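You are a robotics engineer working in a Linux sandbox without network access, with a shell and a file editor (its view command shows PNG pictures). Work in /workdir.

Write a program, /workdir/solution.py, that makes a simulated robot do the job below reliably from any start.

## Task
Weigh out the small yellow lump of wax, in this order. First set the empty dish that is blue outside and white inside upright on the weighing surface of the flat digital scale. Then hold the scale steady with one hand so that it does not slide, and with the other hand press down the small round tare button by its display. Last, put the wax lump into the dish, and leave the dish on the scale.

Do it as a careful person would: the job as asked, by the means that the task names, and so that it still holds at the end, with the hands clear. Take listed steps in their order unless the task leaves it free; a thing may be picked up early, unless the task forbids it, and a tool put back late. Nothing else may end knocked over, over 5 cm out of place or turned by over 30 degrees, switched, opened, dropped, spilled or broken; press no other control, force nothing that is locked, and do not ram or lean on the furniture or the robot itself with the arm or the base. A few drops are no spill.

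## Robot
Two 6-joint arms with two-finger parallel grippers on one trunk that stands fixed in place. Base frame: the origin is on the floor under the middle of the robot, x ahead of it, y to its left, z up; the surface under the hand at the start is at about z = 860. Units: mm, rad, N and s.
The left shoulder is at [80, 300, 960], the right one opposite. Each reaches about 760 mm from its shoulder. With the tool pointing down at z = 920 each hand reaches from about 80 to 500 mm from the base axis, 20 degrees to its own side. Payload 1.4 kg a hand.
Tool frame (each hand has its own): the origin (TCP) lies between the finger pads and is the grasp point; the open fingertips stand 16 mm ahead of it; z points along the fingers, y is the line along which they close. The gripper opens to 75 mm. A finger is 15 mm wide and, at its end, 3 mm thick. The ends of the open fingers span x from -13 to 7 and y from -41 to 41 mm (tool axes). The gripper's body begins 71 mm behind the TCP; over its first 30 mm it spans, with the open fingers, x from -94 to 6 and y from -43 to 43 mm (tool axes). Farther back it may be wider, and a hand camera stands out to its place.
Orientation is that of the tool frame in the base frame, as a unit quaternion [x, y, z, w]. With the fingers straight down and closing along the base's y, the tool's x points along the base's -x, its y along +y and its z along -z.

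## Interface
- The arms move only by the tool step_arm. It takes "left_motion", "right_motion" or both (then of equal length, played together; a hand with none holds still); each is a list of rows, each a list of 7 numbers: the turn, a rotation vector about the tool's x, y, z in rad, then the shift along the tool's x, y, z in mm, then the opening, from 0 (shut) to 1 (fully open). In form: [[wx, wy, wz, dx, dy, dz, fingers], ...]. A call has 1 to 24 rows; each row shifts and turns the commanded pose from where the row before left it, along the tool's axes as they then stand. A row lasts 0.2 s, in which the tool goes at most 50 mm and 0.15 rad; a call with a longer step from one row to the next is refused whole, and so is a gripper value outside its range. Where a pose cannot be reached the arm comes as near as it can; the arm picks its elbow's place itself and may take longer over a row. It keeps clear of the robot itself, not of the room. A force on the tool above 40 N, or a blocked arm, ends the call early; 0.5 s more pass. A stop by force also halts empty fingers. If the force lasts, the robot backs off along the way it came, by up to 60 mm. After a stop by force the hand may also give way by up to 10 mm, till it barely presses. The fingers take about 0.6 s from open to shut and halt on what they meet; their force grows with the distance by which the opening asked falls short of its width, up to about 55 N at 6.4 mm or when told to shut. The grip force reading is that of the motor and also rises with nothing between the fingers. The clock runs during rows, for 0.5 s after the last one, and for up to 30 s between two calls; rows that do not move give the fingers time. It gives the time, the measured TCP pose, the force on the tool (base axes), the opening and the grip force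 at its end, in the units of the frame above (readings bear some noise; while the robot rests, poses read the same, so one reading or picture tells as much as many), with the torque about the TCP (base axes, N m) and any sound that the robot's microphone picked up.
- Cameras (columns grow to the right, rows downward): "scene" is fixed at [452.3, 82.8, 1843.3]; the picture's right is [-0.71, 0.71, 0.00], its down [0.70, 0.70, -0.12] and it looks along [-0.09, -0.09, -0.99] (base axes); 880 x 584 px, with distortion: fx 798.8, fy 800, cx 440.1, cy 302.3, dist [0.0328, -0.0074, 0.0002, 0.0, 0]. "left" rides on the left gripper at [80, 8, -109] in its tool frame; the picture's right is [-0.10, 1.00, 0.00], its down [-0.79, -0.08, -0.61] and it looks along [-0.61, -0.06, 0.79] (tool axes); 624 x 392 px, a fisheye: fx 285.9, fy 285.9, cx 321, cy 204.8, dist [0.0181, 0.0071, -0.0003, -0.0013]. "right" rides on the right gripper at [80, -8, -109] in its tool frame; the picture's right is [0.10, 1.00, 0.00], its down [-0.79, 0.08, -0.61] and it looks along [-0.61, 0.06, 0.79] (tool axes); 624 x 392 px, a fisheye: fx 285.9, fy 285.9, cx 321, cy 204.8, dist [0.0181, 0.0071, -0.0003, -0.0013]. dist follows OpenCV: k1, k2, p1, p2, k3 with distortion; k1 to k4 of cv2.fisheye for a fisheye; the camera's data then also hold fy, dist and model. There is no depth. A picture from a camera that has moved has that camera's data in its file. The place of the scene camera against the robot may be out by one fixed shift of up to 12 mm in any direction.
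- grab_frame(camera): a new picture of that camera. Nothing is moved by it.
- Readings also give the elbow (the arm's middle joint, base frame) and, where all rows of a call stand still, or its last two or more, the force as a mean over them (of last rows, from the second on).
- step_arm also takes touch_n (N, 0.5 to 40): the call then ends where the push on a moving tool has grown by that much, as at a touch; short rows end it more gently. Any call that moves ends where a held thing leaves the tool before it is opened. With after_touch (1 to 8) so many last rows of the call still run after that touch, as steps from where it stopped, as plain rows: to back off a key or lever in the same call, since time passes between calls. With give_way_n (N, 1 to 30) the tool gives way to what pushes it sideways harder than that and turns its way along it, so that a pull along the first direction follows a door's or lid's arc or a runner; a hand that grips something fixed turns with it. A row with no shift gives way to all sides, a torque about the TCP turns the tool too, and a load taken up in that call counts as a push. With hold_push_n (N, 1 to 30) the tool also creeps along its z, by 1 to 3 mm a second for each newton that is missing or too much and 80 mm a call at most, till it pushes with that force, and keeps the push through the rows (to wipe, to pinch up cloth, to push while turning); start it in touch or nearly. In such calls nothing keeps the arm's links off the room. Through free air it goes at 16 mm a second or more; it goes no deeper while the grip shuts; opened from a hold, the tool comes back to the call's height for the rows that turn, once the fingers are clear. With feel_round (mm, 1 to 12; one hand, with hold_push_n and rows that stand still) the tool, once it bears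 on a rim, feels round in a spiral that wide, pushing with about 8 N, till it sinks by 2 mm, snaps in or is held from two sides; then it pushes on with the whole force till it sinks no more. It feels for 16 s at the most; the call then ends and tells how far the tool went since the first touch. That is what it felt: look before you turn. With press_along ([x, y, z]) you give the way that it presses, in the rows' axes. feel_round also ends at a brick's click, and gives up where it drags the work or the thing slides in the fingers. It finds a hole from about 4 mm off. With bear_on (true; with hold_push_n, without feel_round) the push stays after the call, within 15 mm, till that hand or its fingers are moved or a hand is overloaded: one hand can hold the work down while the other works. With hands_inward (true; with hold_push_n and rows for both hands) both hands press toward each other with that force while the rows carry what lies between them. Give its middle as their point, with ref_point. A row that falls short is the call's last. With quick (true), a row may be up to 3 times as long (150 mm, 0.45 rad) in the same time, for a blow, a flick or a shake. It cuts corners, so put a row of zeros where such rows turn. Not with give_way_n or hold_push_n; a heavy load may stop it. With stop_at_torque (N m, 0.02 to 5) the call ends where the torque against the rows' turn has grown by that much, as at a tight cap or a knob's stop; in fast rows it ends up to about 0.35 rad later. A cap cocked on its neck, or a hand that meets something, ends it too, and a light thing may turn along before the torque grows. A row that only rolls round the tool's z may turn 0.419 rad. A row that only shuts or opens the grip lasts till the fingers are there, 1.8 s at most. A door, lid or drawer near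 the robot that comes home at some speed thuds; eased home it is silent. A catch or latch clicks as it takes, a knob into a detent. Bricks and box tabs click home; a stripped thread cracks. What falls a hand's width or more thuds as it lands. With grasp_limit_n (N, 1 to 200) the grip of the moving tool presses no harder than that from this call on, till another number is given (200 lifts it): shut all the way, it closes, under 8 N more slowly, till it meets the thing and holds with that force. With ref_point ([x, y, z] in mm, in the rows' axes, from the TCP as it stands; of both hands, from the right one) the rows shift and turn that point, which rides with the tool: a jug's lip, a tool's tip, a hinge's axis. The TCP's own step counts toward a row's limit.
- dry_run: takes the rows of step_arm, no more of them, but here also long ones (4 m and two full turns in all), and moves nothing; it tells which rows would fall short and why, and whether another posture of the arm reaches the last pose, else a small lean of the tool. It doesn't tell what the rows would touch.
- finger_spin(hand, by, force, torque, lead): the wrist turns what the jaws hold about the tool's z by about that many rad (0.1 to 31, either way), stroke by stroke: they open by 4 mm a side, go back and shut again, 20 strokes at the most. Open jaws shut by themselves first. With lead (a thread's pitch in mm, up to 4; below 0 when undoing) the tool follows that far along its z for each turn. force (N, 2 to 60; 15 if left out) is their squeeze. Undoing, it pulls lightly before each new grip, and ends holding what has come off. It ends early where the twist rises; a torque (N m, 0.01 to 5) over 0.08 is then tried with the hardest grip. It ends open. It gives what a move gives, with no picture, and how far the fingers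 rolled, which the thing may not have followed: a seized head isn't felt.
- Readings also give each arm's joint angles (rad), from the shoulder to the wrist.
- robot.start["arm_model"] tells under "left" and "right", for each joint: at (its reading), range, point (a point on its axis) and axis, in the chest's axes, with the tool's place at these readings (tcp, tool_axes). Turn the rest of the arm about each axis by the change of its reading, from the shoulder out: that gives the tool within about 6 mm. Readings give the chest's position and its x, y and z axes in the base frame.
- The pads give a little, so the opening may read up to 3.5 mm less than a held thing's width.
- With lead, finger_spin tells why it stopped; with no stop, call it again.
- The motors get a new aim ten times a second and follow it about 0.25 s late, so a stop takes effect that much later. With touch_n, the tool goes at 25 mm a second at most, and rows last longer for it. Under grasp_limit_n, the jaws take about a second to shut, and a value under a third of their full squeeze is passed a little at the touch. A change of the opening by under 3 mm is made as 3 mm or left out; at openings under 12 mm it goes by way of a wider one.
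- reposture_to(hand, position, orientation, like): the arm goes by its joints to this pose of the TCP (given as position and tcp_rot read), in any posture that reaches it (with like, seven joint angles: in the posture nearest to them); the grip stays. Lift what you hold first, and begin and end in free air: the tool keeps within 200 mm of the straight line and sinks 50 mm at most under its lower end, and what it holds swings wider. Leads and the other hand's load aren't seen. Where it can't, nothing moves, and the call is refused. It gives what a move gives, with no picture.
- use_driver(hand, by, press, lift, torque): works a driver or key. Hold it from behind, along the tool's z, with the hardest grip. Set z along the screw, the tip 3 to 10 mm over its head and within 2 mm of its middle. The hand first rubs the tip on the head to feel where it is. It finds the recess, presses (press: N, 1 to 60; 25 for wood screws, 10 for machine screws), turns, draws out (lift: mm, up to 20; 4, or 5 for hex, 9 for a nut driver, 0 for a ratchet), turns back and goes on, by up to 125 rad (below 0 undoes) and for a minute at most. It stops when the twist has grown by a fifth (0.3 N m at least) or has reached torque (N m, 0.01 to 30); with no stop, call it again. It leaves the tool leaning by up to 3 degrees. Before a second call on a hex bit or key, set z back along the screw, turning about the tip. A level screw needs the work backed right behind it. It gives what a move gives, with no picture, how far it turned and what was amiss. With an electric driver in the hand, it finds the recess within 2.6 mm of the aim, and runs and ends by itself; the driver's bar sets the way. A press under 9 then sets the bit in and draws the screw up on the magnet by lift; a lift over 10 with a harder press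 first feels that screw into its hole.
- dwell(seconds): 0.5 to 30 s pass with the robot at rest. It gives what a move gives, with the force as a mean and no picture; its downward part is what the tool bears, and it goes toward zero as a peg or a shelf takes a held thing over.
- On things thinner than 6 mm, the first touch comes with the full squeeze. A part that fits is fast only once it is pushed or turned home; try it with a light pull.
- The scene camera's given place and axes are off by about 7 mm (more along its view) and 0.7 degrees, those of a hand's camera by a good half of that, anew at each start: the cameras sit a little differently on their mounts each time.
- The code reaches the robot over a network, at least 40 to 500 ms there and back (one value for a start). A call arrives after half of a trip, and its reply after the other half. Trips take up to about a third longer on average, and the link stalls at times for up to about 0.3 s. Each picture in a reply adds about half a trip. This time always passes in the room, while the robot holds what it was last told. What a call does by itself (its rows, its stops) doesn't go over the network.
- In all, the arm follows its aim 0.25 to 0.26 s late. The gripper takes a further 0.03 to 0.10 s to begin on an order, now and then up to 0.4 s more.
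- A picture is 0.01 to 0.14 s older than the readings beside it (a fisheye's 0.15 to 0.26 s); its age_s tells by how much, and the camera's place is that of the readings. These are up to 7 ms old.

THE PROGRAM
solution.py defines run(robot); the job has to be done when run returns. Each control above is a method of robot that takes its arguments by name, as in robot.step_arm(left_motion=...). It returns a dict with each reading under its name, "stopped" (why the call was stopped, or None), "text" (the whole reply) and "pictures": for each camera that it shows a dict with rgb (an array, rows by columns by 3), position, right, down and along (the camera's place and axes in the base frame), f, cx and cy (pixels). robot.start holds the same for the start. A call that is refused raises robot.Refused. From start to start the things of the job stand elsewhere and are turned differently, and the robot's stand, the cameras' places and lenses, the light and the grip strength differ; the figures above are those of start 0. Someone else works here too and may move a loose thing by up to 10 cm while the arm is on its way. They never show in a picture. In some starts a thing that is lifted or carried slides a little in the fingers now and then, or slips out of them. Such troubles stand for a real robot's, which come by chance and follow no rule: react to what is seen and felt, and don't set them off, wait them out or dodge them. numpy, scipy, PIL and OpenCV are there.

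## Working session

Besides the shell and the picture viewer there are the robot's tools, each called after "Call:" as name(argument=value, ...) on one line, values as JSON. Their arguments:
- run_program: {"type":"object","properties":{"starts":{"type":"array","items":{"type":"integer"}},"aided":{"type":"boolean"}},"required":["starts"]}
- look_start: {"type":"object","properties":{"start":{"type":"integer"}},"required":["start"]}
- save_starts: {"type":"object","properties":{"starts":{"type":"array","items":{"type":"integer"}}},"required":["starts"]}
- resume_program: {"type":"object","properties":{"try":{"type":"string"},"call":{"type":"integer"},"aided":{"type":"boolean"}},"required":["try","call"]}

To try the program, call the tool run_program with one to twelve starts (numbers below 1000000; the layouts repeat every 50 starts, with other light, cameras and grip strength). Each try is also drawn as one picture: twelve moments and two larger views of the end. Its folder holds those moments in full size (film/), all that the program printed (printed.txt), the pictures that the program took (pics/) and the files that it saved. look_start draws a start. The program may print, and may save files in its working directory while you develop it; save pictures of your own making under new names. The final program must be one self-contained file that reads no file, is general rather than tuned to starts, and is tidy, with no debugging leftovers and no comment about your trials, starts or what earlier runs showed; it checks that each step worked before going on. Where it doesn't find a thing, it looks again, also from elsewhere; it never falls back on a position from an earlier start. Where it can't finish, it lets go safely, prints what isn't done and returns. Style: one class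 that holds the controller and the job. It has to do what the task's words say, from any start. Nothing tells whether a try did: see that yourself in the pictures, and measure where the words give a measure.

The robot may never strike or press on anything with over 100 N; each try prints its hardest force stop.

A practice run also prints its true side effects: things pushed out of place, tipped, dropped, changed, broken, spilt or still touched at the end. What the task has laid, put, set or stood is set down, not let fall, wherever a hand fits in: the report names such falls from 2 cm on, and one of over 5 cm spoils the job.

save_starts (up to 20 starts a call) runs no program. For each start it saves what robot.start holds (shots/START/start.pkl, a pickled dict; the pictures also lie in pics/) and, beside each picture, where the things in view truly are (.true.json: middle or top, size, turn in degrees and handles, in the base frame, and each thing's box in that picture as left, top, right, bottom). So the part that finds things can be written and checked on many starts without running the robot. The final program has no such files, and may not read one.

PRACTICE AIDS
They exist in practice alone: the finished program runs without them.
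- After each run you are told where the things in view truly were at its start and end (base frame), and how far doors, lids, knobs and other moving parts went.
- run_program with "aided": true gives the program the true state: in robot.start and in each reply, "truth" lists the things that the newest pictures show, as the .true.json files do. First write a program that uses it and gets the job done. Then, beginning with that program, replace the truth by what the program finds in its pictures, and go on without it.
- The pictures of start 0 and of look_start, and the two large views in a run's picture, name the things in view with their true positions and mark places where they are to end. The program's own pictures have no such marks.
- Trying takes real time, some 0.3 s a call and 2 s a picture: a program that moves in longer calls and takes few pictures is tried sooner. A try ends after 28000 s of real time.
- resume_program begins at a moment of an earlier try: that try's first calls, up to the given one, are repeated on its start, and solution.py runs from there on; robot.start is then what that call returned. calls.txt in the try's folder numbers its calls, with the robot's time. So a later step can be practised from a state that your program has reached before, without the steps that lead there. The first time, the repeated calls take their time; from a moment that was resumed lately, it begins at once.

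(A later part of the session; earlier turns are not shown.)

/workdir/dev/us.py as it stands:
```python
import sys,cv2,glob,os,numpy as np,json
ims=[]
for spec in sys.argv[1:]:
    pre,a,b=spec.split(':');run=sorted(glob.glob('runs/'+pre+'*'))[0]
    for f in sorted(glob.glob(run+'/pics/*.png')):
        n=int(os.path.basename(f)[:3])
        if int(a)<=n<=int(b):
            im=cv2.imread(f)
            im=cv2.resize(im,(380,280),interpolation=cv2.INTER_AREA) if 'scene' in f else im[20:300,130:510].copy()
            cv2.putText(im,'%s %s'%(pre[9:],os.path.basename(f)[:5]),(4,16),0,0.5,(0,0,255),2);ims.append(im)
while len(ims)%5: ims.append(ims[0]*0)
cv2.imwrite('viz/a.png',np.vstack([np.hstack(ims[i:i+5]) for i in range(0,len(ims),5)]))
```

View /workdir/viz/c.png

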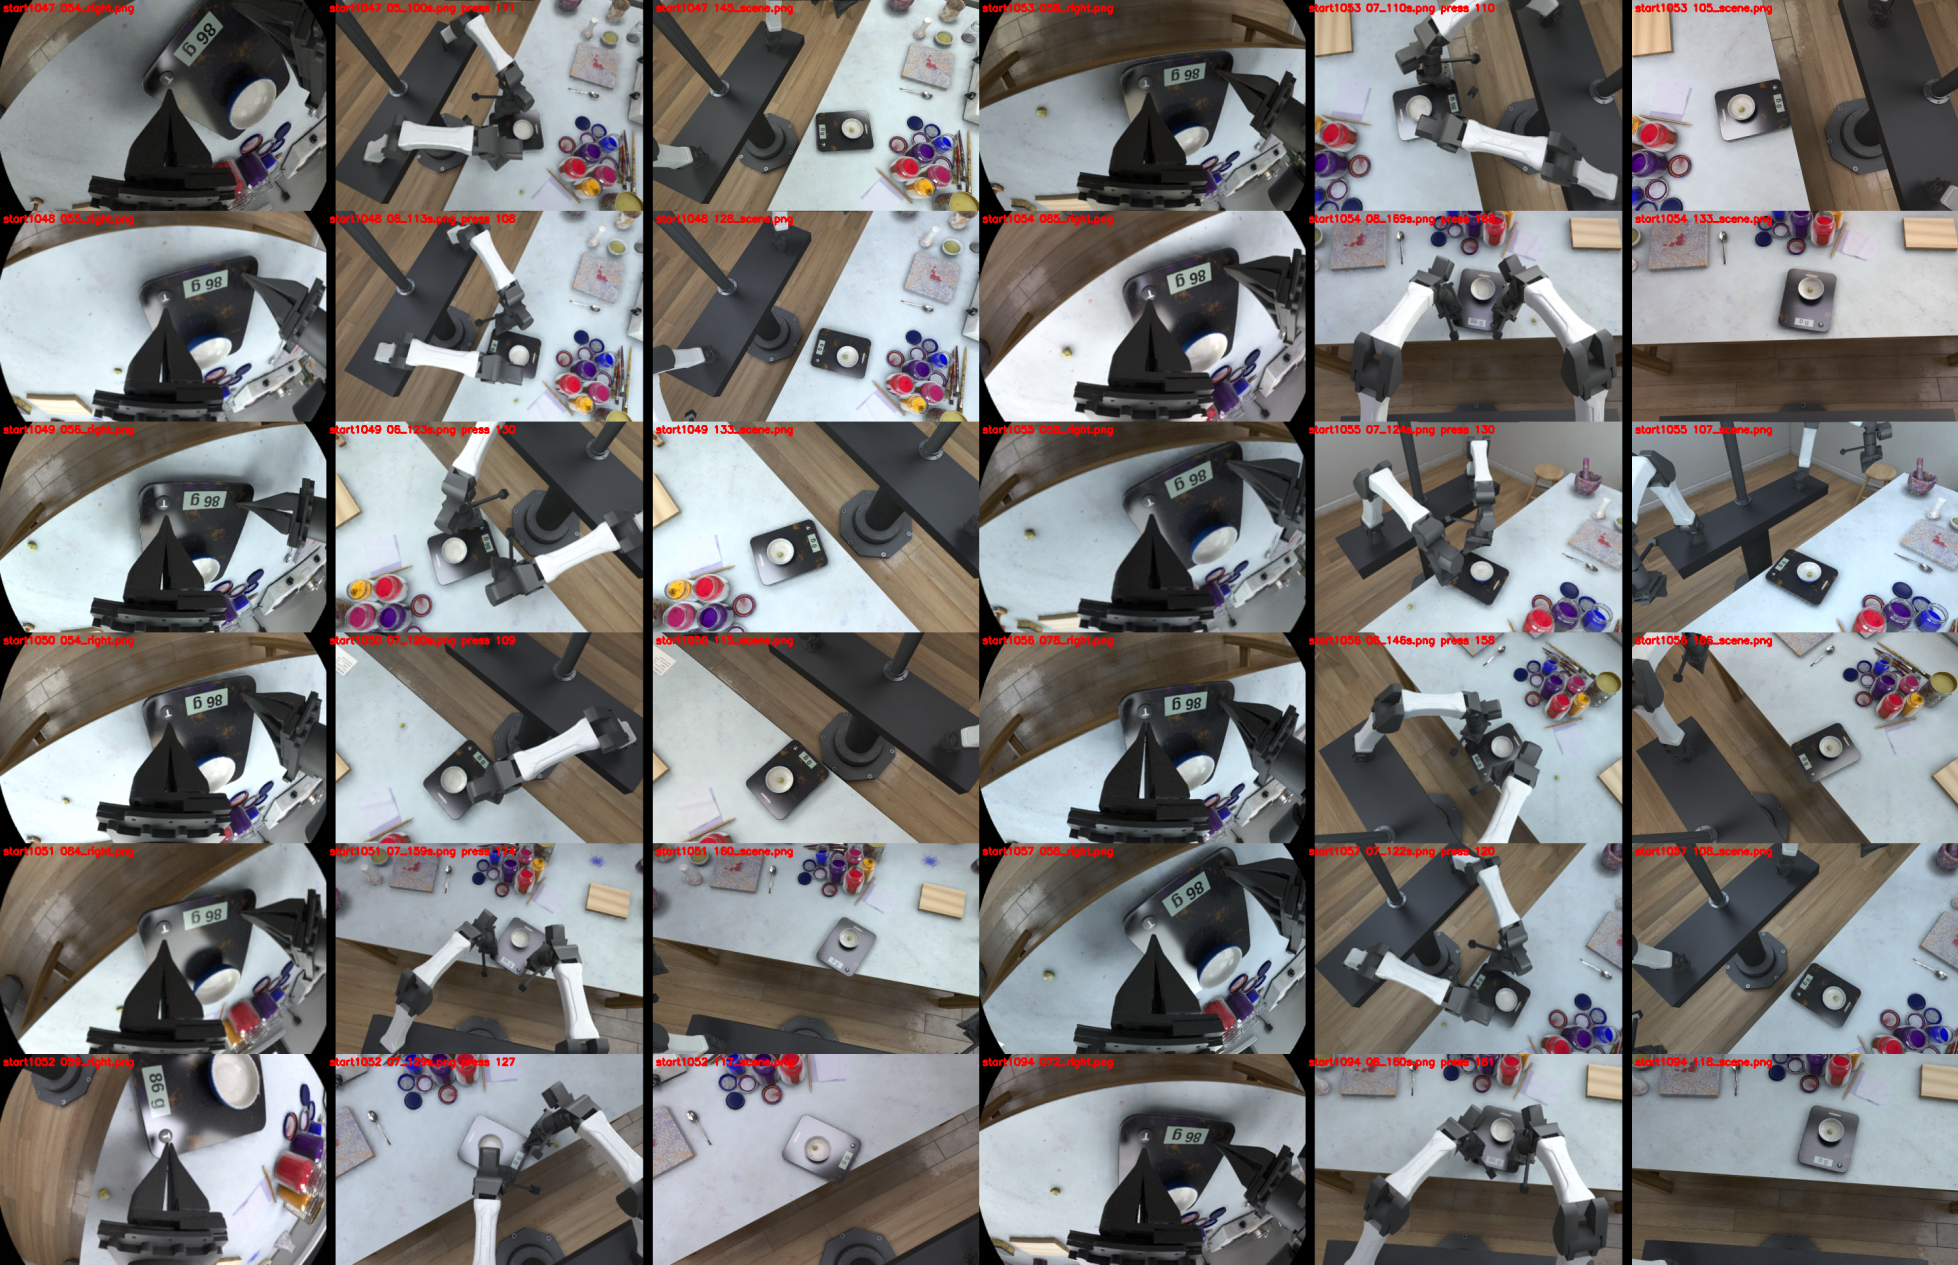

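```bash
cd /workdir; python3 dev/us.py 063_start1047:91:105 063_start1048:82:88 063_start1049:92:101 063_start1051:111:121 063_start1056:123:129; python3 - <<'E'
import cv2
a=cv2.imread('viz/a.png'); cv2.imwrite('viz/a.png',cv2.resize(a,None,fx=0.85,fy=0.85,interpolation=cv2.INTER_AREA))
E
```

```text
(no output)
```

View /workdir/viz/a.png

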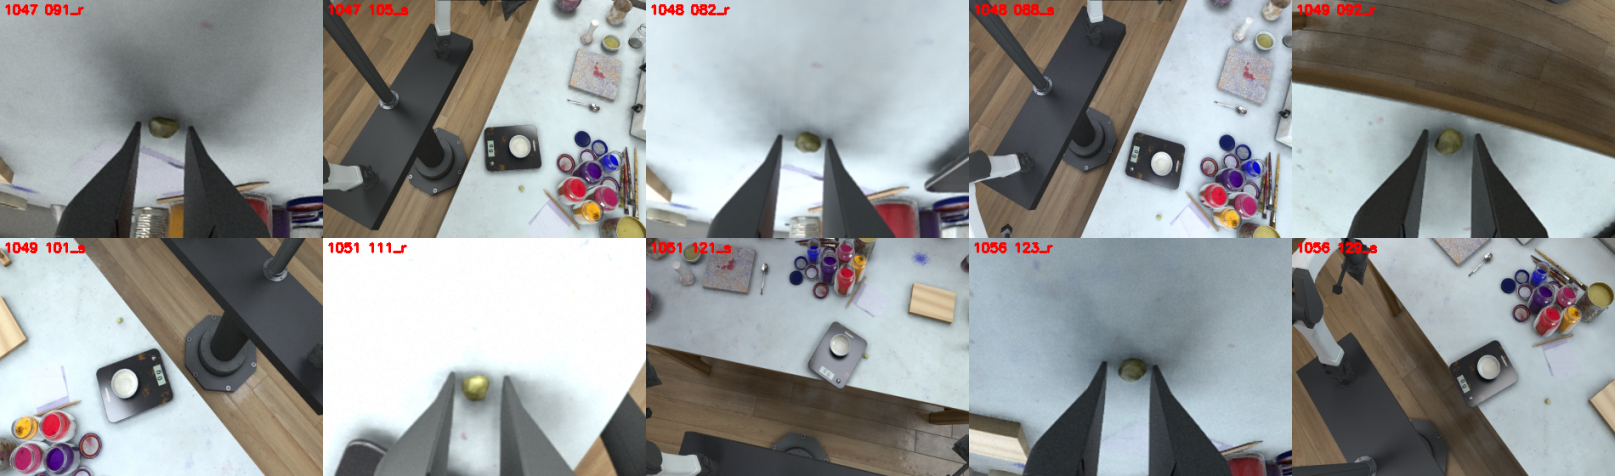

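```bash
cd /workdir && md5sum solution.py dev/final_v5.py && wc -l solution.py && python3 -m py_compile solution.py && echo compiled && grep -nE "open\(|imwrite|imread|pickle|truth|np\.save|np\.load|TODO|DEBUG|debug" solution.py; grep -nE "^(class|def|import|from) " solution.py
```

```text
b20f3e46b0f0f7ba963b6eb1a3f0b437  solution.py
b20f3e46b0f0f7ba963b6eb1a3f0b437  dev/final_v5.py
1069 solution.py
compiled
6:from contextlib import suppress
7:from itertools import product
8:from types import SimpleNamespace
10:import cv2
11:import numpy as np
12:from scipy import ndimage
13:from scipy.spatial.transform import Rotation
59:def turn(vector):
63:def turn_of(matrix):
67:def length(vector):
71:def unit(vector):
75:def apart(a, b):
80:def spot_on(thing, point):
84:def local_to(thing, points):
88:def beyond_scale(scale, points):
93:def on_pan(dish, scale, within):
97:def read_arm(start, hand):
113:def forward(arm, joints):
125:def inverse(arm, tcp, axes, lever=100.0):
144:def arm_balls(arm, joints, gap):
155:def tool_axes(heading, tilt, lean, roll):
162:def slant(axes):
167:def lowest_edge(axes):
173:def tip_height(tcp, axes):
177:def options(*choices):
183:def make_view(picture):
195:def project(view, points):
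211:def rays(view, pixels):
218:def at_height(view, point, z):
223:def seen_flat(view, point):
227:def sample(image, pixels, how=cv2.INTER_LINEAR):
234:def seen(view, pixels):
239:def hide_fingers(view, tcp, axes, gap):
249:def finger_offset(view, corners):
264:def camera_shift(view, tcp, axes, gap):
280:def steps(span, spacing):
285:def outline(middle, half, corner, spacing):
303:def edge_model(*parts):
309:def scale_edges(eye):
318:def dish_edges(eye):
329:def edge_distances(tones, kind):
347:def edge_slots(outward, sign):
353:def sweep(view, kind, count, pitch=2.0):
377:def evolve(score, crowd, size, rounds, random):
392:def fit(view, kind, guess, cant):
443:def balanced(view):
450:def has_dish_colours(view, dish):
467:def support(view, scale, point, height):
473:def settled(view, kind, thing, scale=None):
479:def cants(scale, place):
488:def find(view, kind, guess=None, scale=None):
501:def find_wax(view, z, near, within, whole=True):
525:def text_width(view, scale):
539:class Weigher:
1068:def run(robot):
```

```bash
cd /workdir && sed -n 1,420p solution.py
```

```text
"""Weigh out a lump of wax: dish on the scale, tare with the scale held, wax into the dish.

The scene camera gives the rough layout. Every grasp and press is aimed with the hand's own
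camera, relative to its fingertips, and heights are found by touch. Units: mm, rad, N.
"""
from contextlib import suppress
from itertools import product
from types import SimpleNamespace

import cv2
import numpy as np
from scipy import ndimage
from scipy.spatial.transform import Rotation

UP = np.array([0.0, 0.0, 1.0])
LEVEL = np.zeros(3)
TABLE_Z = 860.0
FARTHEST = 800.0  # No hand gets at a thing farther ahead than this.
FLAT = 2.2  # A line of sight counts as flat if it runs more than so many times as far as it drops.
HANDS = {"left": 1, "right": -1}
BACKLASH = np.array([0.0025, 0.011, 0.007, 0.005, 0.004, 0.004])  # How far each joint trails, at 500 mm reach.
LOOKOUTS = [(560, -380), (560, 260), (560, -220), (560, 100), (560, -60), (440, -380), (440, 260), (640, -140)]
STEPS = ["set the dish on the scale", "tare the scale while holding it", "put the wax into the dish"]

# The scale, in its own frame: origin in the middle of the glass, y away from the display.
SCALE_HALF = np.array([85.0, 110.0])
SCALE_HEIGHT = 18.0
SCALE_CORNER = 20.0
GLASS = 5.0
DISPLAY = np.array([0.0, -86.0, 0.0])
DISPLAY_HALF = np.array([30.0, 12.0])
BUTTON = np.array([55.0, -86.0, 3.0])
BUTTON_RADIUS = 9.0
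PAN = np.array([0.0, 18.0, 0.0])
HOLD = np.array([-57.0, -82.0, 0.0])  # Beside the display, where a push is not weighed.
ZERO_WIDTH = (23.0, 35.0)  # The width of "0 g" on the display; the dish's weight has a digit more.

DISH_RADIUS = 40.6
DISH_HEIGHT = 30.0
DISH_DEPTH = 22.5
DISH_DROOP = 28.0  # How much lower it hangs once it has slid to the fingertips, which forces them apart.
WALL_SLOPE = 26.0  # Degrees from the vertical, just under the rim.
WAX_HEIGHT = 10.0

# The hand, in the tool frame. A finger's y counts outward from its pad.
FINGERTIP = np.array([[6.0, 0.0, 15.0], [-5.0, 0.0, 15.0]])
PINCH = np.array([-1.7, 0.0, 10.0])
RIM_GRIP = np.array([-8.0, 0.0, -4.0])
FINGER_END = np.array([[-23, 0, -8], [-16, 0, 3], [-5, 0, 14.5], [6, 0.6, 15], [6, 2.6, 15], [6, 4.9, 1], [6, 7, -12]])
FINGER = np.array([[7, -1, 16], [7, 4, 16], [7, 9, -12], [7, 25, -52], [7, 25, -68], [7, -1, -68],
                   [-6, -1, 16], [-18, -1, 3], [-62, -1, -55]], float)
FINGER_BALLS = np.array([[0, 2, 8, 9], [-6, 3, -10, 15], [-18, 8, -42, 28]], float)
BODY_BALLS = np.array([[-18, -32, -86, 27], [-18, 32, -86, 27], [-70, -32, -86, 27], [-70, 32, -86, 27],
                       [-45, 0, -125, 38], [35, 0, -115, 20], [86, 0, -117, 25]], float)


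# ---------------------------------------------------------------- geometry and kinematics

def turn(vector):
    return Rotation.from_rotvec(vector).as_matrix()


def turn_of(matrix):
    return Rotation.from_matrix(matrix).as_rotvec()


def length(vector):
    return np.linalg.norm(vector, axis=-1)


def unit(vector):
    return vector / length(vector)[..., None]


def apart(a, b):
    """Distance as seen from above."""
    return length((a - b)[..., :2])


def spot_on(thing, point):
    return thing.at + point @ turn(thing.yaw * UP).T


def local_to(thing, points):
    return (points - thing.at) @ turn(thing.yaw * UP)


def beyond_scale(scale, points):
    """How far the points lie outside the scale's outline, as seen from above."""
    return length(np.maximum(np.abs(local_to(scale, points)[..., :2]) - SCALE_HALF, 0))


def on_pan(dish, scale, within):
    return apart(dish.at, spot_on(scale, PAN)) < within


def read_arm(start, hand):
    model = start["arm_model"][hand]
    chest, chest_axes = np.array(start["chest position"]), np.array(start["chest axes"])
    used = np.ptp(model["range"], axis=1) > 0
    limits = np.array(model["range"])[used] + [0.16, -0.16]  # The end stops may come sooner than the readings say.
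    arm = SimpleNamespace(
        used=used, zero=np.array(model["at"])[used], limits=limits,
        pivots=chest + np.array(model["point"])[used] @ chest_axes,
        hinges=unit(np.array(model["axis"])[used] @ chest_axes), tcp=chest + np.array(model["tcp"]) @ chest_axes,
        axes=Rotation.from_matrix((np.array(model["tool_axes"]) @ chest_axes).T).as_matrix())
    upper, fore = np.diff(arm.pivots[1:4], axis=0)
    bend = np.arctan2(np.cross(upper, fore) @ arm.hinges[2], upper @ fore)
    arm.limits[2, 0] = arm.zero[2] - bend + 0.4  # The elbow is never quite straightened.
    return arm


def forward(arm, joints):
    """Tool places and axes, and the joints' pivots and hinges, for rows of joint angles."""
    axes, origin = np.tile(np.eye(3), (len(joints), 1, 1)), np.zeros((len(joints), 3))
    pivots, hinges = [], []
    for pivot, hinge, angles in zip(arm.pivots, arm.hinges, (joints - arm.zero).T):
        pivots.append(origin + axes @ pivot)
        hinges.append(axes @ hinge)
        axes = axes @ turn(np.outer(angles, hinge))
        origin = pivots[-1] - axes @ pivot
    return origin + axes @ arm.tcp, axes @ arm.axes, np.stack(pivots, 1), np.stack(hinges, 1)


def inverse(arm, tcp, axes, lever=100.0):
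    """Joint angles that come nearest to each pose, and by how much they miss it (a radian counts as lever mm)."""
    joints = np.tile(arm.zero, (len(tcp), 1))
    for _ in range(40):
        at, turned, pivots, hinges = forward(arm, joints)
        error = np.c_[tcp - at, lever * turn_of(axes @ turned.transpose(0, 2, 1))]
        effect = np.concatenate([np.cross(hinges, at[:, None] - pivots), lever * hinges], 2)
        square = effect @ effect.transpose(0, 2, 1) + np.multiply.outer(100 + 200 * length(error), np.eye(6))
        pull = (effect @ error[..., None])[..., 0]
        low, high = np.maximum(arm.limits[:, 0] - joints, -0.4), np.minimum(arm.limits[:, 1] - joints, 0.4)
        step, stiff = np.zeros_like(joints), np.zeros_like(joints)
        for _ in range(3):  # A joint that would pass its bound is held there, and the others make up for it.
            step = np.linalg.solve(square + stiff[..., None] * np.eye(6), (pull + stiff * step)[..., None])[..., 0]
            stiff[(step < low) | (step > high)] = 1e9
            step = np.clip(step, low, high)
        joints += step
    return joints, length(error)


def arm_balls(arm, joints, gap):
    """Middles and radii of balls that cover fingers, gripper, camera, wrist and forearm."""
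    tcp, axes, pivots, hinges = forward(arm, joints)
    finger = FINGER_BALLS + [0, gap / 2, 0, 0]
    tool = np.vstack([finger, finger * [1, -1, 1, 1], BODY_BALLS])
    wrist = [pivots[:, 4] + hinges[:, 4] * along for along in (-45, 0, 30)]
    forearm = [pivots[:, 3] + (pivots[:, 2] - pivots[:, 3]) * share for share in (0, 0.25, 0.5)]
    middles = np.concatenate([tcp[:, None] + tool[:, :3] @ axes.transpose(0, 2, 1), np.stack(wrist + forearm, 1)], 1)
    return middles, np.r_[tool[:, 3], [40.0] * 6]


def tool_axes(heading, tilt, lean, roll):
    """Fingers down, tilted ahead along the heading, leant sideways and rolled; all in degrees."""
    angles = np.stack(np.broadcast_arrays(heading, -np.asarray(tilt), lean), -1)
    return (Rotation.from_euler("ZYX", angles, degrees=True).as_matrix() @ np.diag([-1.0, 1.0, -1.0])
            @ turn(np.multiply.outer(np.radians(roll), UP)))


def slant(axes):
    """By how much the fingers point away from straight down."""
    return np.arccos(np.clip(-axes[..., 2, 2], -1, 1))


def lowest_edge(axes):
    """Where the shut fingers, held so, first touch a level top: from the TCP, in base axes."""
    front = np.clip(0.5 - 2.5 * axes[..., 2, :1], 0, 1)
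    return (axes @ (FINGERTIP[1] + front * (FINGERTIP[0] - FINGERTIP[1]))[..., None])[..., 0]


def tip_height(tcp, axes):
    return tcp[2] + min(FINGERTIP @ axes[2])


def options(*choices):
    return np.array(list(product(*choices)), float).T


# ---------------------------------------------------------------- cameras

def make_view(picture):
    rgb = np.ascontiguousarray(picture["rgb"], np.uint8)
    r, g, b = cv2.split(np.log(rgb.astype(np.float32) + 40))
    axes = np.array([picture[name] for name in ("right", "down", "along")], float).T
    at = np.array(picture["position"], float)
    return SimpleNamespace(
        rgb=rgb, tones=cv2.merge([(r + g + b) / 3, g - (r + b) / 2, r - b]), free=np.ones(r.shape, np.uint8),
        at=at, axes=Rotation.from_matrix(axes).as_matrix(), tip=None,
        focal=np.array([picture["f"], picture.get("fy", picture["f"])]), dist=np.array(picture["dist"], float),
        middle=np.array([picture["cx"], picture["cy"]]), fisheye=picture["model"] == "fisheye")


def project(view, points):
    x, y, z = np.moveaxis((points - view.at) @ view.axes, -1, 0)
    d = view.dist
    if view.fisheye:
        r = np.hypot(x, y) + 1e-9
        t = np.minimum(np.arctan2(r, z), 1.6)
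        k = t * np.polyval([d[3], d[2], d[1], d[0], 1], t * t) / r
        flat = np.stack([x * k, y * k], -1)
    else:
        x, y = x / np.maximum(z, 1), y / np.maximum(z, 1)
        r2 = np.minimum(x * x + y * y, 1.5)
        k = np.polyval([d[4], d[1], d[0], 1], r2) + 2 * (d[2] * y + d[3] * x)
        flat = np.stack([x * k + d[3] * r2, y * k + d[2] * r2], -1)
    return flat * view.focal + view.middle


def rays(view, pixels):
    matrix = np.array([[view.focal[0], 0, view.middle[0]], [0, view.focal[1], view.middle[1]], [0, 0, 1]])
    undistort = cv2.fisheye.undistortPoints if view.fisheye else cv2.undistortPoints
    flat = undistort(np.asarray(pixels, float).reshape(-1, 1, 2), matrix, view.dist).reshape(-1, 2)
    return unit(np.c_[flat, np.ones(len(flat))]) @ view.axes.T


def at_height(view, point, z):
    """Where the line of sight through the point comes to height z."""
    return view.at + (point - view.at) * (z - view.at[2]) / (point[2] - view.at[2])


def seen_flat(view, point):
    return apart(view.at, point) > FLAT * (view.at[2] - point[2])


def sample(image, pixels, how=cv2.INTER_LINEAR):
    pixels = np.asarray(pixels, np.float32)
    grid = pixels[None] if pixels.ndim == 2 else pixels
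    values = cv2.remap(image, grid, None, how, borderMode=cv2.BORDER_REPLICATE)
    return values[0] if pixels.ndim == 2 else values


def seen(view, pixels):
    inside = ((pixels > 3) & (pixels < np.array(view.free.shape[::-1]) - 4)).all(-1)
    return inside & (sample(view.free, pixels, cv2.INTER_NEAREST) > 0)


def hide_fingers(view, tcp, axes, gap):
    for side in (-1, 1):
        corners = (FINGER + [0, gap / 2, 0]) * [1, side, 1]
        ends = np.array(list(product(corners, corners)))
        lines = ends[:, :1] + np.linspace(0, 1, 9)[:, None] * (ends[:, 1:] - ends[:, :1])
        cv2.polylines(view.free, list(np.round(project(view, tcp + lines @ axes.T)).astype(np.int32)), False, 0, 3)
    view.free[-50:] = 0
    view.free[:] = ~ndimage.binary_fill_holes(view.free == 0)


def finger_offset(view, corners):
    """By how many pixels the dark, grey end of a finger lies off its expected corners, and how clearly."""
    pixels = project(view, corners)
    along = np.diff(pixels, axis=0)
    out = unit(along[:, ::-1] * [1, -1])
    out = np.tile(out * np.sign(np.sum(out * (pixels[:-1] - pixels.mean(0)))), (5, 1)) * 1.5
    points = (pixels[:-1] + np.linspace(0.1, 0.9, 5)[:, None, None] * along).reshape(-1, 2)
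    offsets = np.mgrid[-30:30:0.4, -30:30:0.4].reshape(2, -1).T
    log = cv2.GaussianBlur(np.log(view.rgb.astype(np.float32) + 15), (0, 0), 0.7)
    light_and_warmth = cv2.merge([log.max(2), log[..., 0] - log[..., 2]])
    outside, inside = (sample(light_and_warmth, offsets[:, None] + points + step) for step in (out, -out))
    marks = np.mean(np.sqrt(np.maximum(outside - inside, 0).sum(-1)), 1)
    return offsets[marks.argmax()], marks.max()


def camera_shift(view, tcp, axes, gap):
    """By how much a hand camera's given place is out (tool axes), judged by the open fingertips."""
    sights, across = [], axes[:, 1] * gap
    for side in (-1, 1):
        offset, mark = finger_offset(view, tcp + ((FINGER_END + [0, gap / 2, 0]) * [1, side, 1]) @ axes.T)
        if mark < 0.4:
            return None
        sights.append(rays(view, project(view, tcp + axes @ FINGERTIP[0] + side * across / 2) + offset)[0])
    ranges = np.linalg.lstsq(np.c_[-sights[0], sights[1]], across, rcond=None)[0]
    miss = length(ranges[1] * sights[1] - ranges[0] * sights[0] - across)
    shift = FINGERTIP[0] - (view.at + ranges @ sights / 2 - tcp) @ axes
    return shift if miss < 1.8 and length(shift) < 22 else None


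# ---------------------------------------------------------------- finding things

def steps(span, spacing):
    count = int(round(span / spacing))
    return (np.arange(count) + 0.5) / max(count, 1)


def outline(middle, half, corner, spacing):
    """Points and outward normals round a rectangle with rounded corners."""
    points, normals = [], []
    inner = np.asarray(half, float) - corner
    for quarter, sign in enumerate(([1, 1], [-1, 1], [-1, -1], [1, -1])):
        out = np.array([np.cos(quarter * np.pi / 2), np.sin(quarter * np.pi / 2)])
        along = np.array([-out[1], out[0]])
        side = 2 * abs(along @ inner)
        for s in steps(side, spacing):
            points.append(out * (abs(out @ inner) + corner) + along * side * (s - 0.5))
            normals.append(out)
        for s in steps(corner * np.pi / 2, spacing):
            normals.append(out * np.cos(s * np.pi / 2) + along * np.sin(s * np.pi / 2))
            points.append(inner * sign + corner * normals[-1])
    zeros = np.zeros(len(points))
    return np.c_[points, zeros] + middle, np.c_[normals, zeros]


def edge_model(*parts):
    """Join (points, normals, sign) parts; sign 1 is brighter outside, -1 inside, 0 either."""
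    return SimpleNamespace(points=np.vstack([p[0] for p in parts]), normals=np.vstack([p[1] for p in parts]),
                           sign=np.concatenate([np.broadcast_to(p[2], len(p[0])) for p in parts]))


def scale_edges(eye):
    """The scale's edges as they show from eye (in the scale's frame)."""
    points, normals = outline(np.zeros(3), SCALE_HALF, SCALE_CORNER, 6)
    near = np.sum((eye - points) * normals, 1) > 0
    points[near, 2] -= GLASS
    return edge_model((points, normals, near.astype(int)), (*outline(DISPLAY, DISPLAY_HALF, 0, 3), -1),
                      (*outline(BUTTON, [BUTTON_RADIUS] * 2, BUTTON_RADIUS, 3.5), 0))


def dish_edges(eye):
    return edge_model((*outline(np.zeros(3), [DISH_RADIUS] * 2, DISH_RADIUS, 4), -1))


# A thing's place is the middle of its top. The weights are for brightness, greenness and warmth.
SCALE = SimpleNamespace(edges=scale_edges, contrast=np.diag([1.0, 1.5, 1.0]), brighter=np.array([1.0, 2.0, 0.0]),
                        height=SCALE_HEIGHT, yaws=np.radians(np.arange(-180, 180, 4.0)))
DISH = SimpleNamespace(edges=dish_edges, contrast=np.diag([0.25, 0.0, 1.0]), brighter=np.array([0.1, 0.0, 1.0]),
                       height=DISH_HEIGHT, yaws=np.zeros(1))


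def edge_distances(tones, kind):
    """Distance to the nearest edge: 16 maps by the way it brightens, then 8 by direction alone."""
    fine = cv2.merge([cv2.GaussianBlur(c, (0, 0), s) for c, s in zip(cv2.split(tones), (0.8, 1.2, 1.2))])
    gy, gx = np.gradient(fine, axis=(0, 1))
    cx, cy = gx @ kind.contrast, gy @ kind.contrast
    spread, skew = np.sum(cx * cx - cy * cy, -1), 2 * np.sum(cx * cy, -1)
    angle = np.arctan2(skew, spread) / 2
    angle += np.pi * (np.cos(angle) * (gx @ kind.brighter) + np.sin(angle) * (gy @ kind.brighter) < 0)
    size = np.hypot(spread, skew) ** 0.5
    size = np.minimum(size / np.clip(2 * np.median(size), 0.006, 0.017) * 100, 20000)
    edges = cv2.Canny((size * np.cos(angle)).astype(np.int16), (size * np.sin(angle)).astype(np.int16),
                      100, 170, L2gradient=True) > 0
    edges &= (size > 1.25 * cv2.GaussianBlur(size, (0, 0), 3)) | (size > 600)
    maps = [cv2.distanceTransform((~edges | (np.cos(angle - k * np.pi / 8) < 0.93)).astype(np.uint8), cv2.DIST_L2, 5)
            for k in range(16)]
    return np.array(maps + [np.minimum(maps[k], maps[k + 8]) for k in range(8)])


def edge_slots(outward, sign):
    """Which of the distance maps holds edges with these normals in the picture."""
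    k = np.round(np.arctan2(outward[:, 1], outward[:, 0]) / (np.pi / 8)).astype(int)
    return np.where(sign == 0, 16 + k % 8, (k + 8 * (sign < 0)) % 16)


def sweep(view, kind, count, pitch=2.0):
    """The likeliest places and turns of a thing anywhere on the table, best first."""
    x, y = np.meshgrid(np.arange(240, FARTHEST + 120, pitch), np.arange(-600, 600, pitch))
    places = np.stack([x, y, np.full_like(x, TABLE_Z + kind.height)], -1)
    pixels = project(view, places)
    match = np.maximum(1 - edge_distances(sample(view.tones, pixels), kind) / 2.5, 0)
    model = kind.edges(1000 * UP)
    pad = int(length(model.points).max() / pitch) + 2
    match = np.pad(np.where(seen(view, pixels), match, np.float32(0.15)), ((0, 0), (pad, pad), (pad, pad)))
    rows, columns = x.shape
    totals = []
    for yaw in kind.yaws:
        cells = np.round(model.points @ turn(yaw * UP).T / pitch).astype(int) + pad
        slots = edge_slots(model.normals @ turn(yaw * UP).T, model.sign)
        totals.append(sum(match[k, r:r + rows, c:c + columns] for k, (c, r, _) in zip(slots, cells)) / len(slots))
    total, turns = np.max(totals, 0), np.argmax(totals, 0)
    total[x > FARTHEST + 40] = 0
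    if view.tip is not None:  # A hand's camera shows far things too flat to tell them apart.
        total[apart(places, view.at) > FLAT * (view.at[2] - TABLE_Z - kind.height)] = 0
    peaks = map(tuple, np.argwhere((total == ndimage.maximum_filter(total, 21)) & (total > 0.2)))
    best = sorted(peaks, key=lambda peak: -total[peak])[:count]
    return [SimpleNamespace(at=places[peak], yaw=kind.yaws[turns[peak]]) for peak in best]


def evolve(score, crowd, size, rounds, random):
    """Improve the best of a crowd of guesses by differential evolution; best first."""
    marks = score(crowd)
    order = np.argsort(-marks)[:size]
    crowd, marks = crowd[order], marks[order]
    for _ in range(rounds):
        a, b, c = random.integers(size, size=(3, size))
        trial = crowd + random.uniform(0.2, 0.8, (size, 1)) * (crowd[a] - crowd[b])
        trial += random.uniform(0, 0.6, (size, 1)) * (crowd[np.argsort(-marks)[c // 5]] - crowd)
        new = score(trial)
        crowd[new > marks] = trial[new > marks]
        marks = np.maximum(marks, new)
    return crowd[np.argsort(-marks)], marks.max()


def fit(view, kind, guess, cant):
    """Lay a thing's edges on the picture near a guess, canted by a rotation vector.

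    A hand truly leans by some degrees against its readings. That lean about the fingertips is
    fitted too and taken out, so the result and its view tell where things lie from the fingertips.
    """
    pivot = guess.at if view.tip is None else view.tip
    spread = np.array([3, 3, 5, 0.01, 0.01, 0.03] if view.tip is None else [14, 14, 8, 0.04, 0.04, 0.05])
    spread[5] *= len(kind.yaws) > 1
    model = kind.edges(local_to(guess, view.at))
    maps = edge_distances(view.tones, kind)
    stack = maps.reshape(-1, maps.shape[2])

    def pixels(crowd, points):
        x = crowd * spread
        placed = points @ (turn(cant) @ turn(np.outer(guess.yaw + x[:, 5], UP))).transpose(0, 2, 1)
        placed += (guess.at - pivot + x[:, :3])[:, None]
        return project(view, pivot + placed @ turn(x[:, 3:] * [1, 1, 0]).transpose(0, 2, 1))

    def slots_at(member):
        here, along, out = (pixels(member[None], model.points + step)[0]
                            for step in (0, np.cross(UP, model.normals), model.normals))
        across = (along - here)[:, ::-1] * [1, -1]
        return edge_slots(across * np.sign(np.sum(across * (out - here), 1))[:, None], model.sign)

    def gaps(crowd):
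        where = pixels(crowd, model.points)
        return sample(stack, where + np.outer(slots, [0, maps.shape[1]])), seen(view, where)
```

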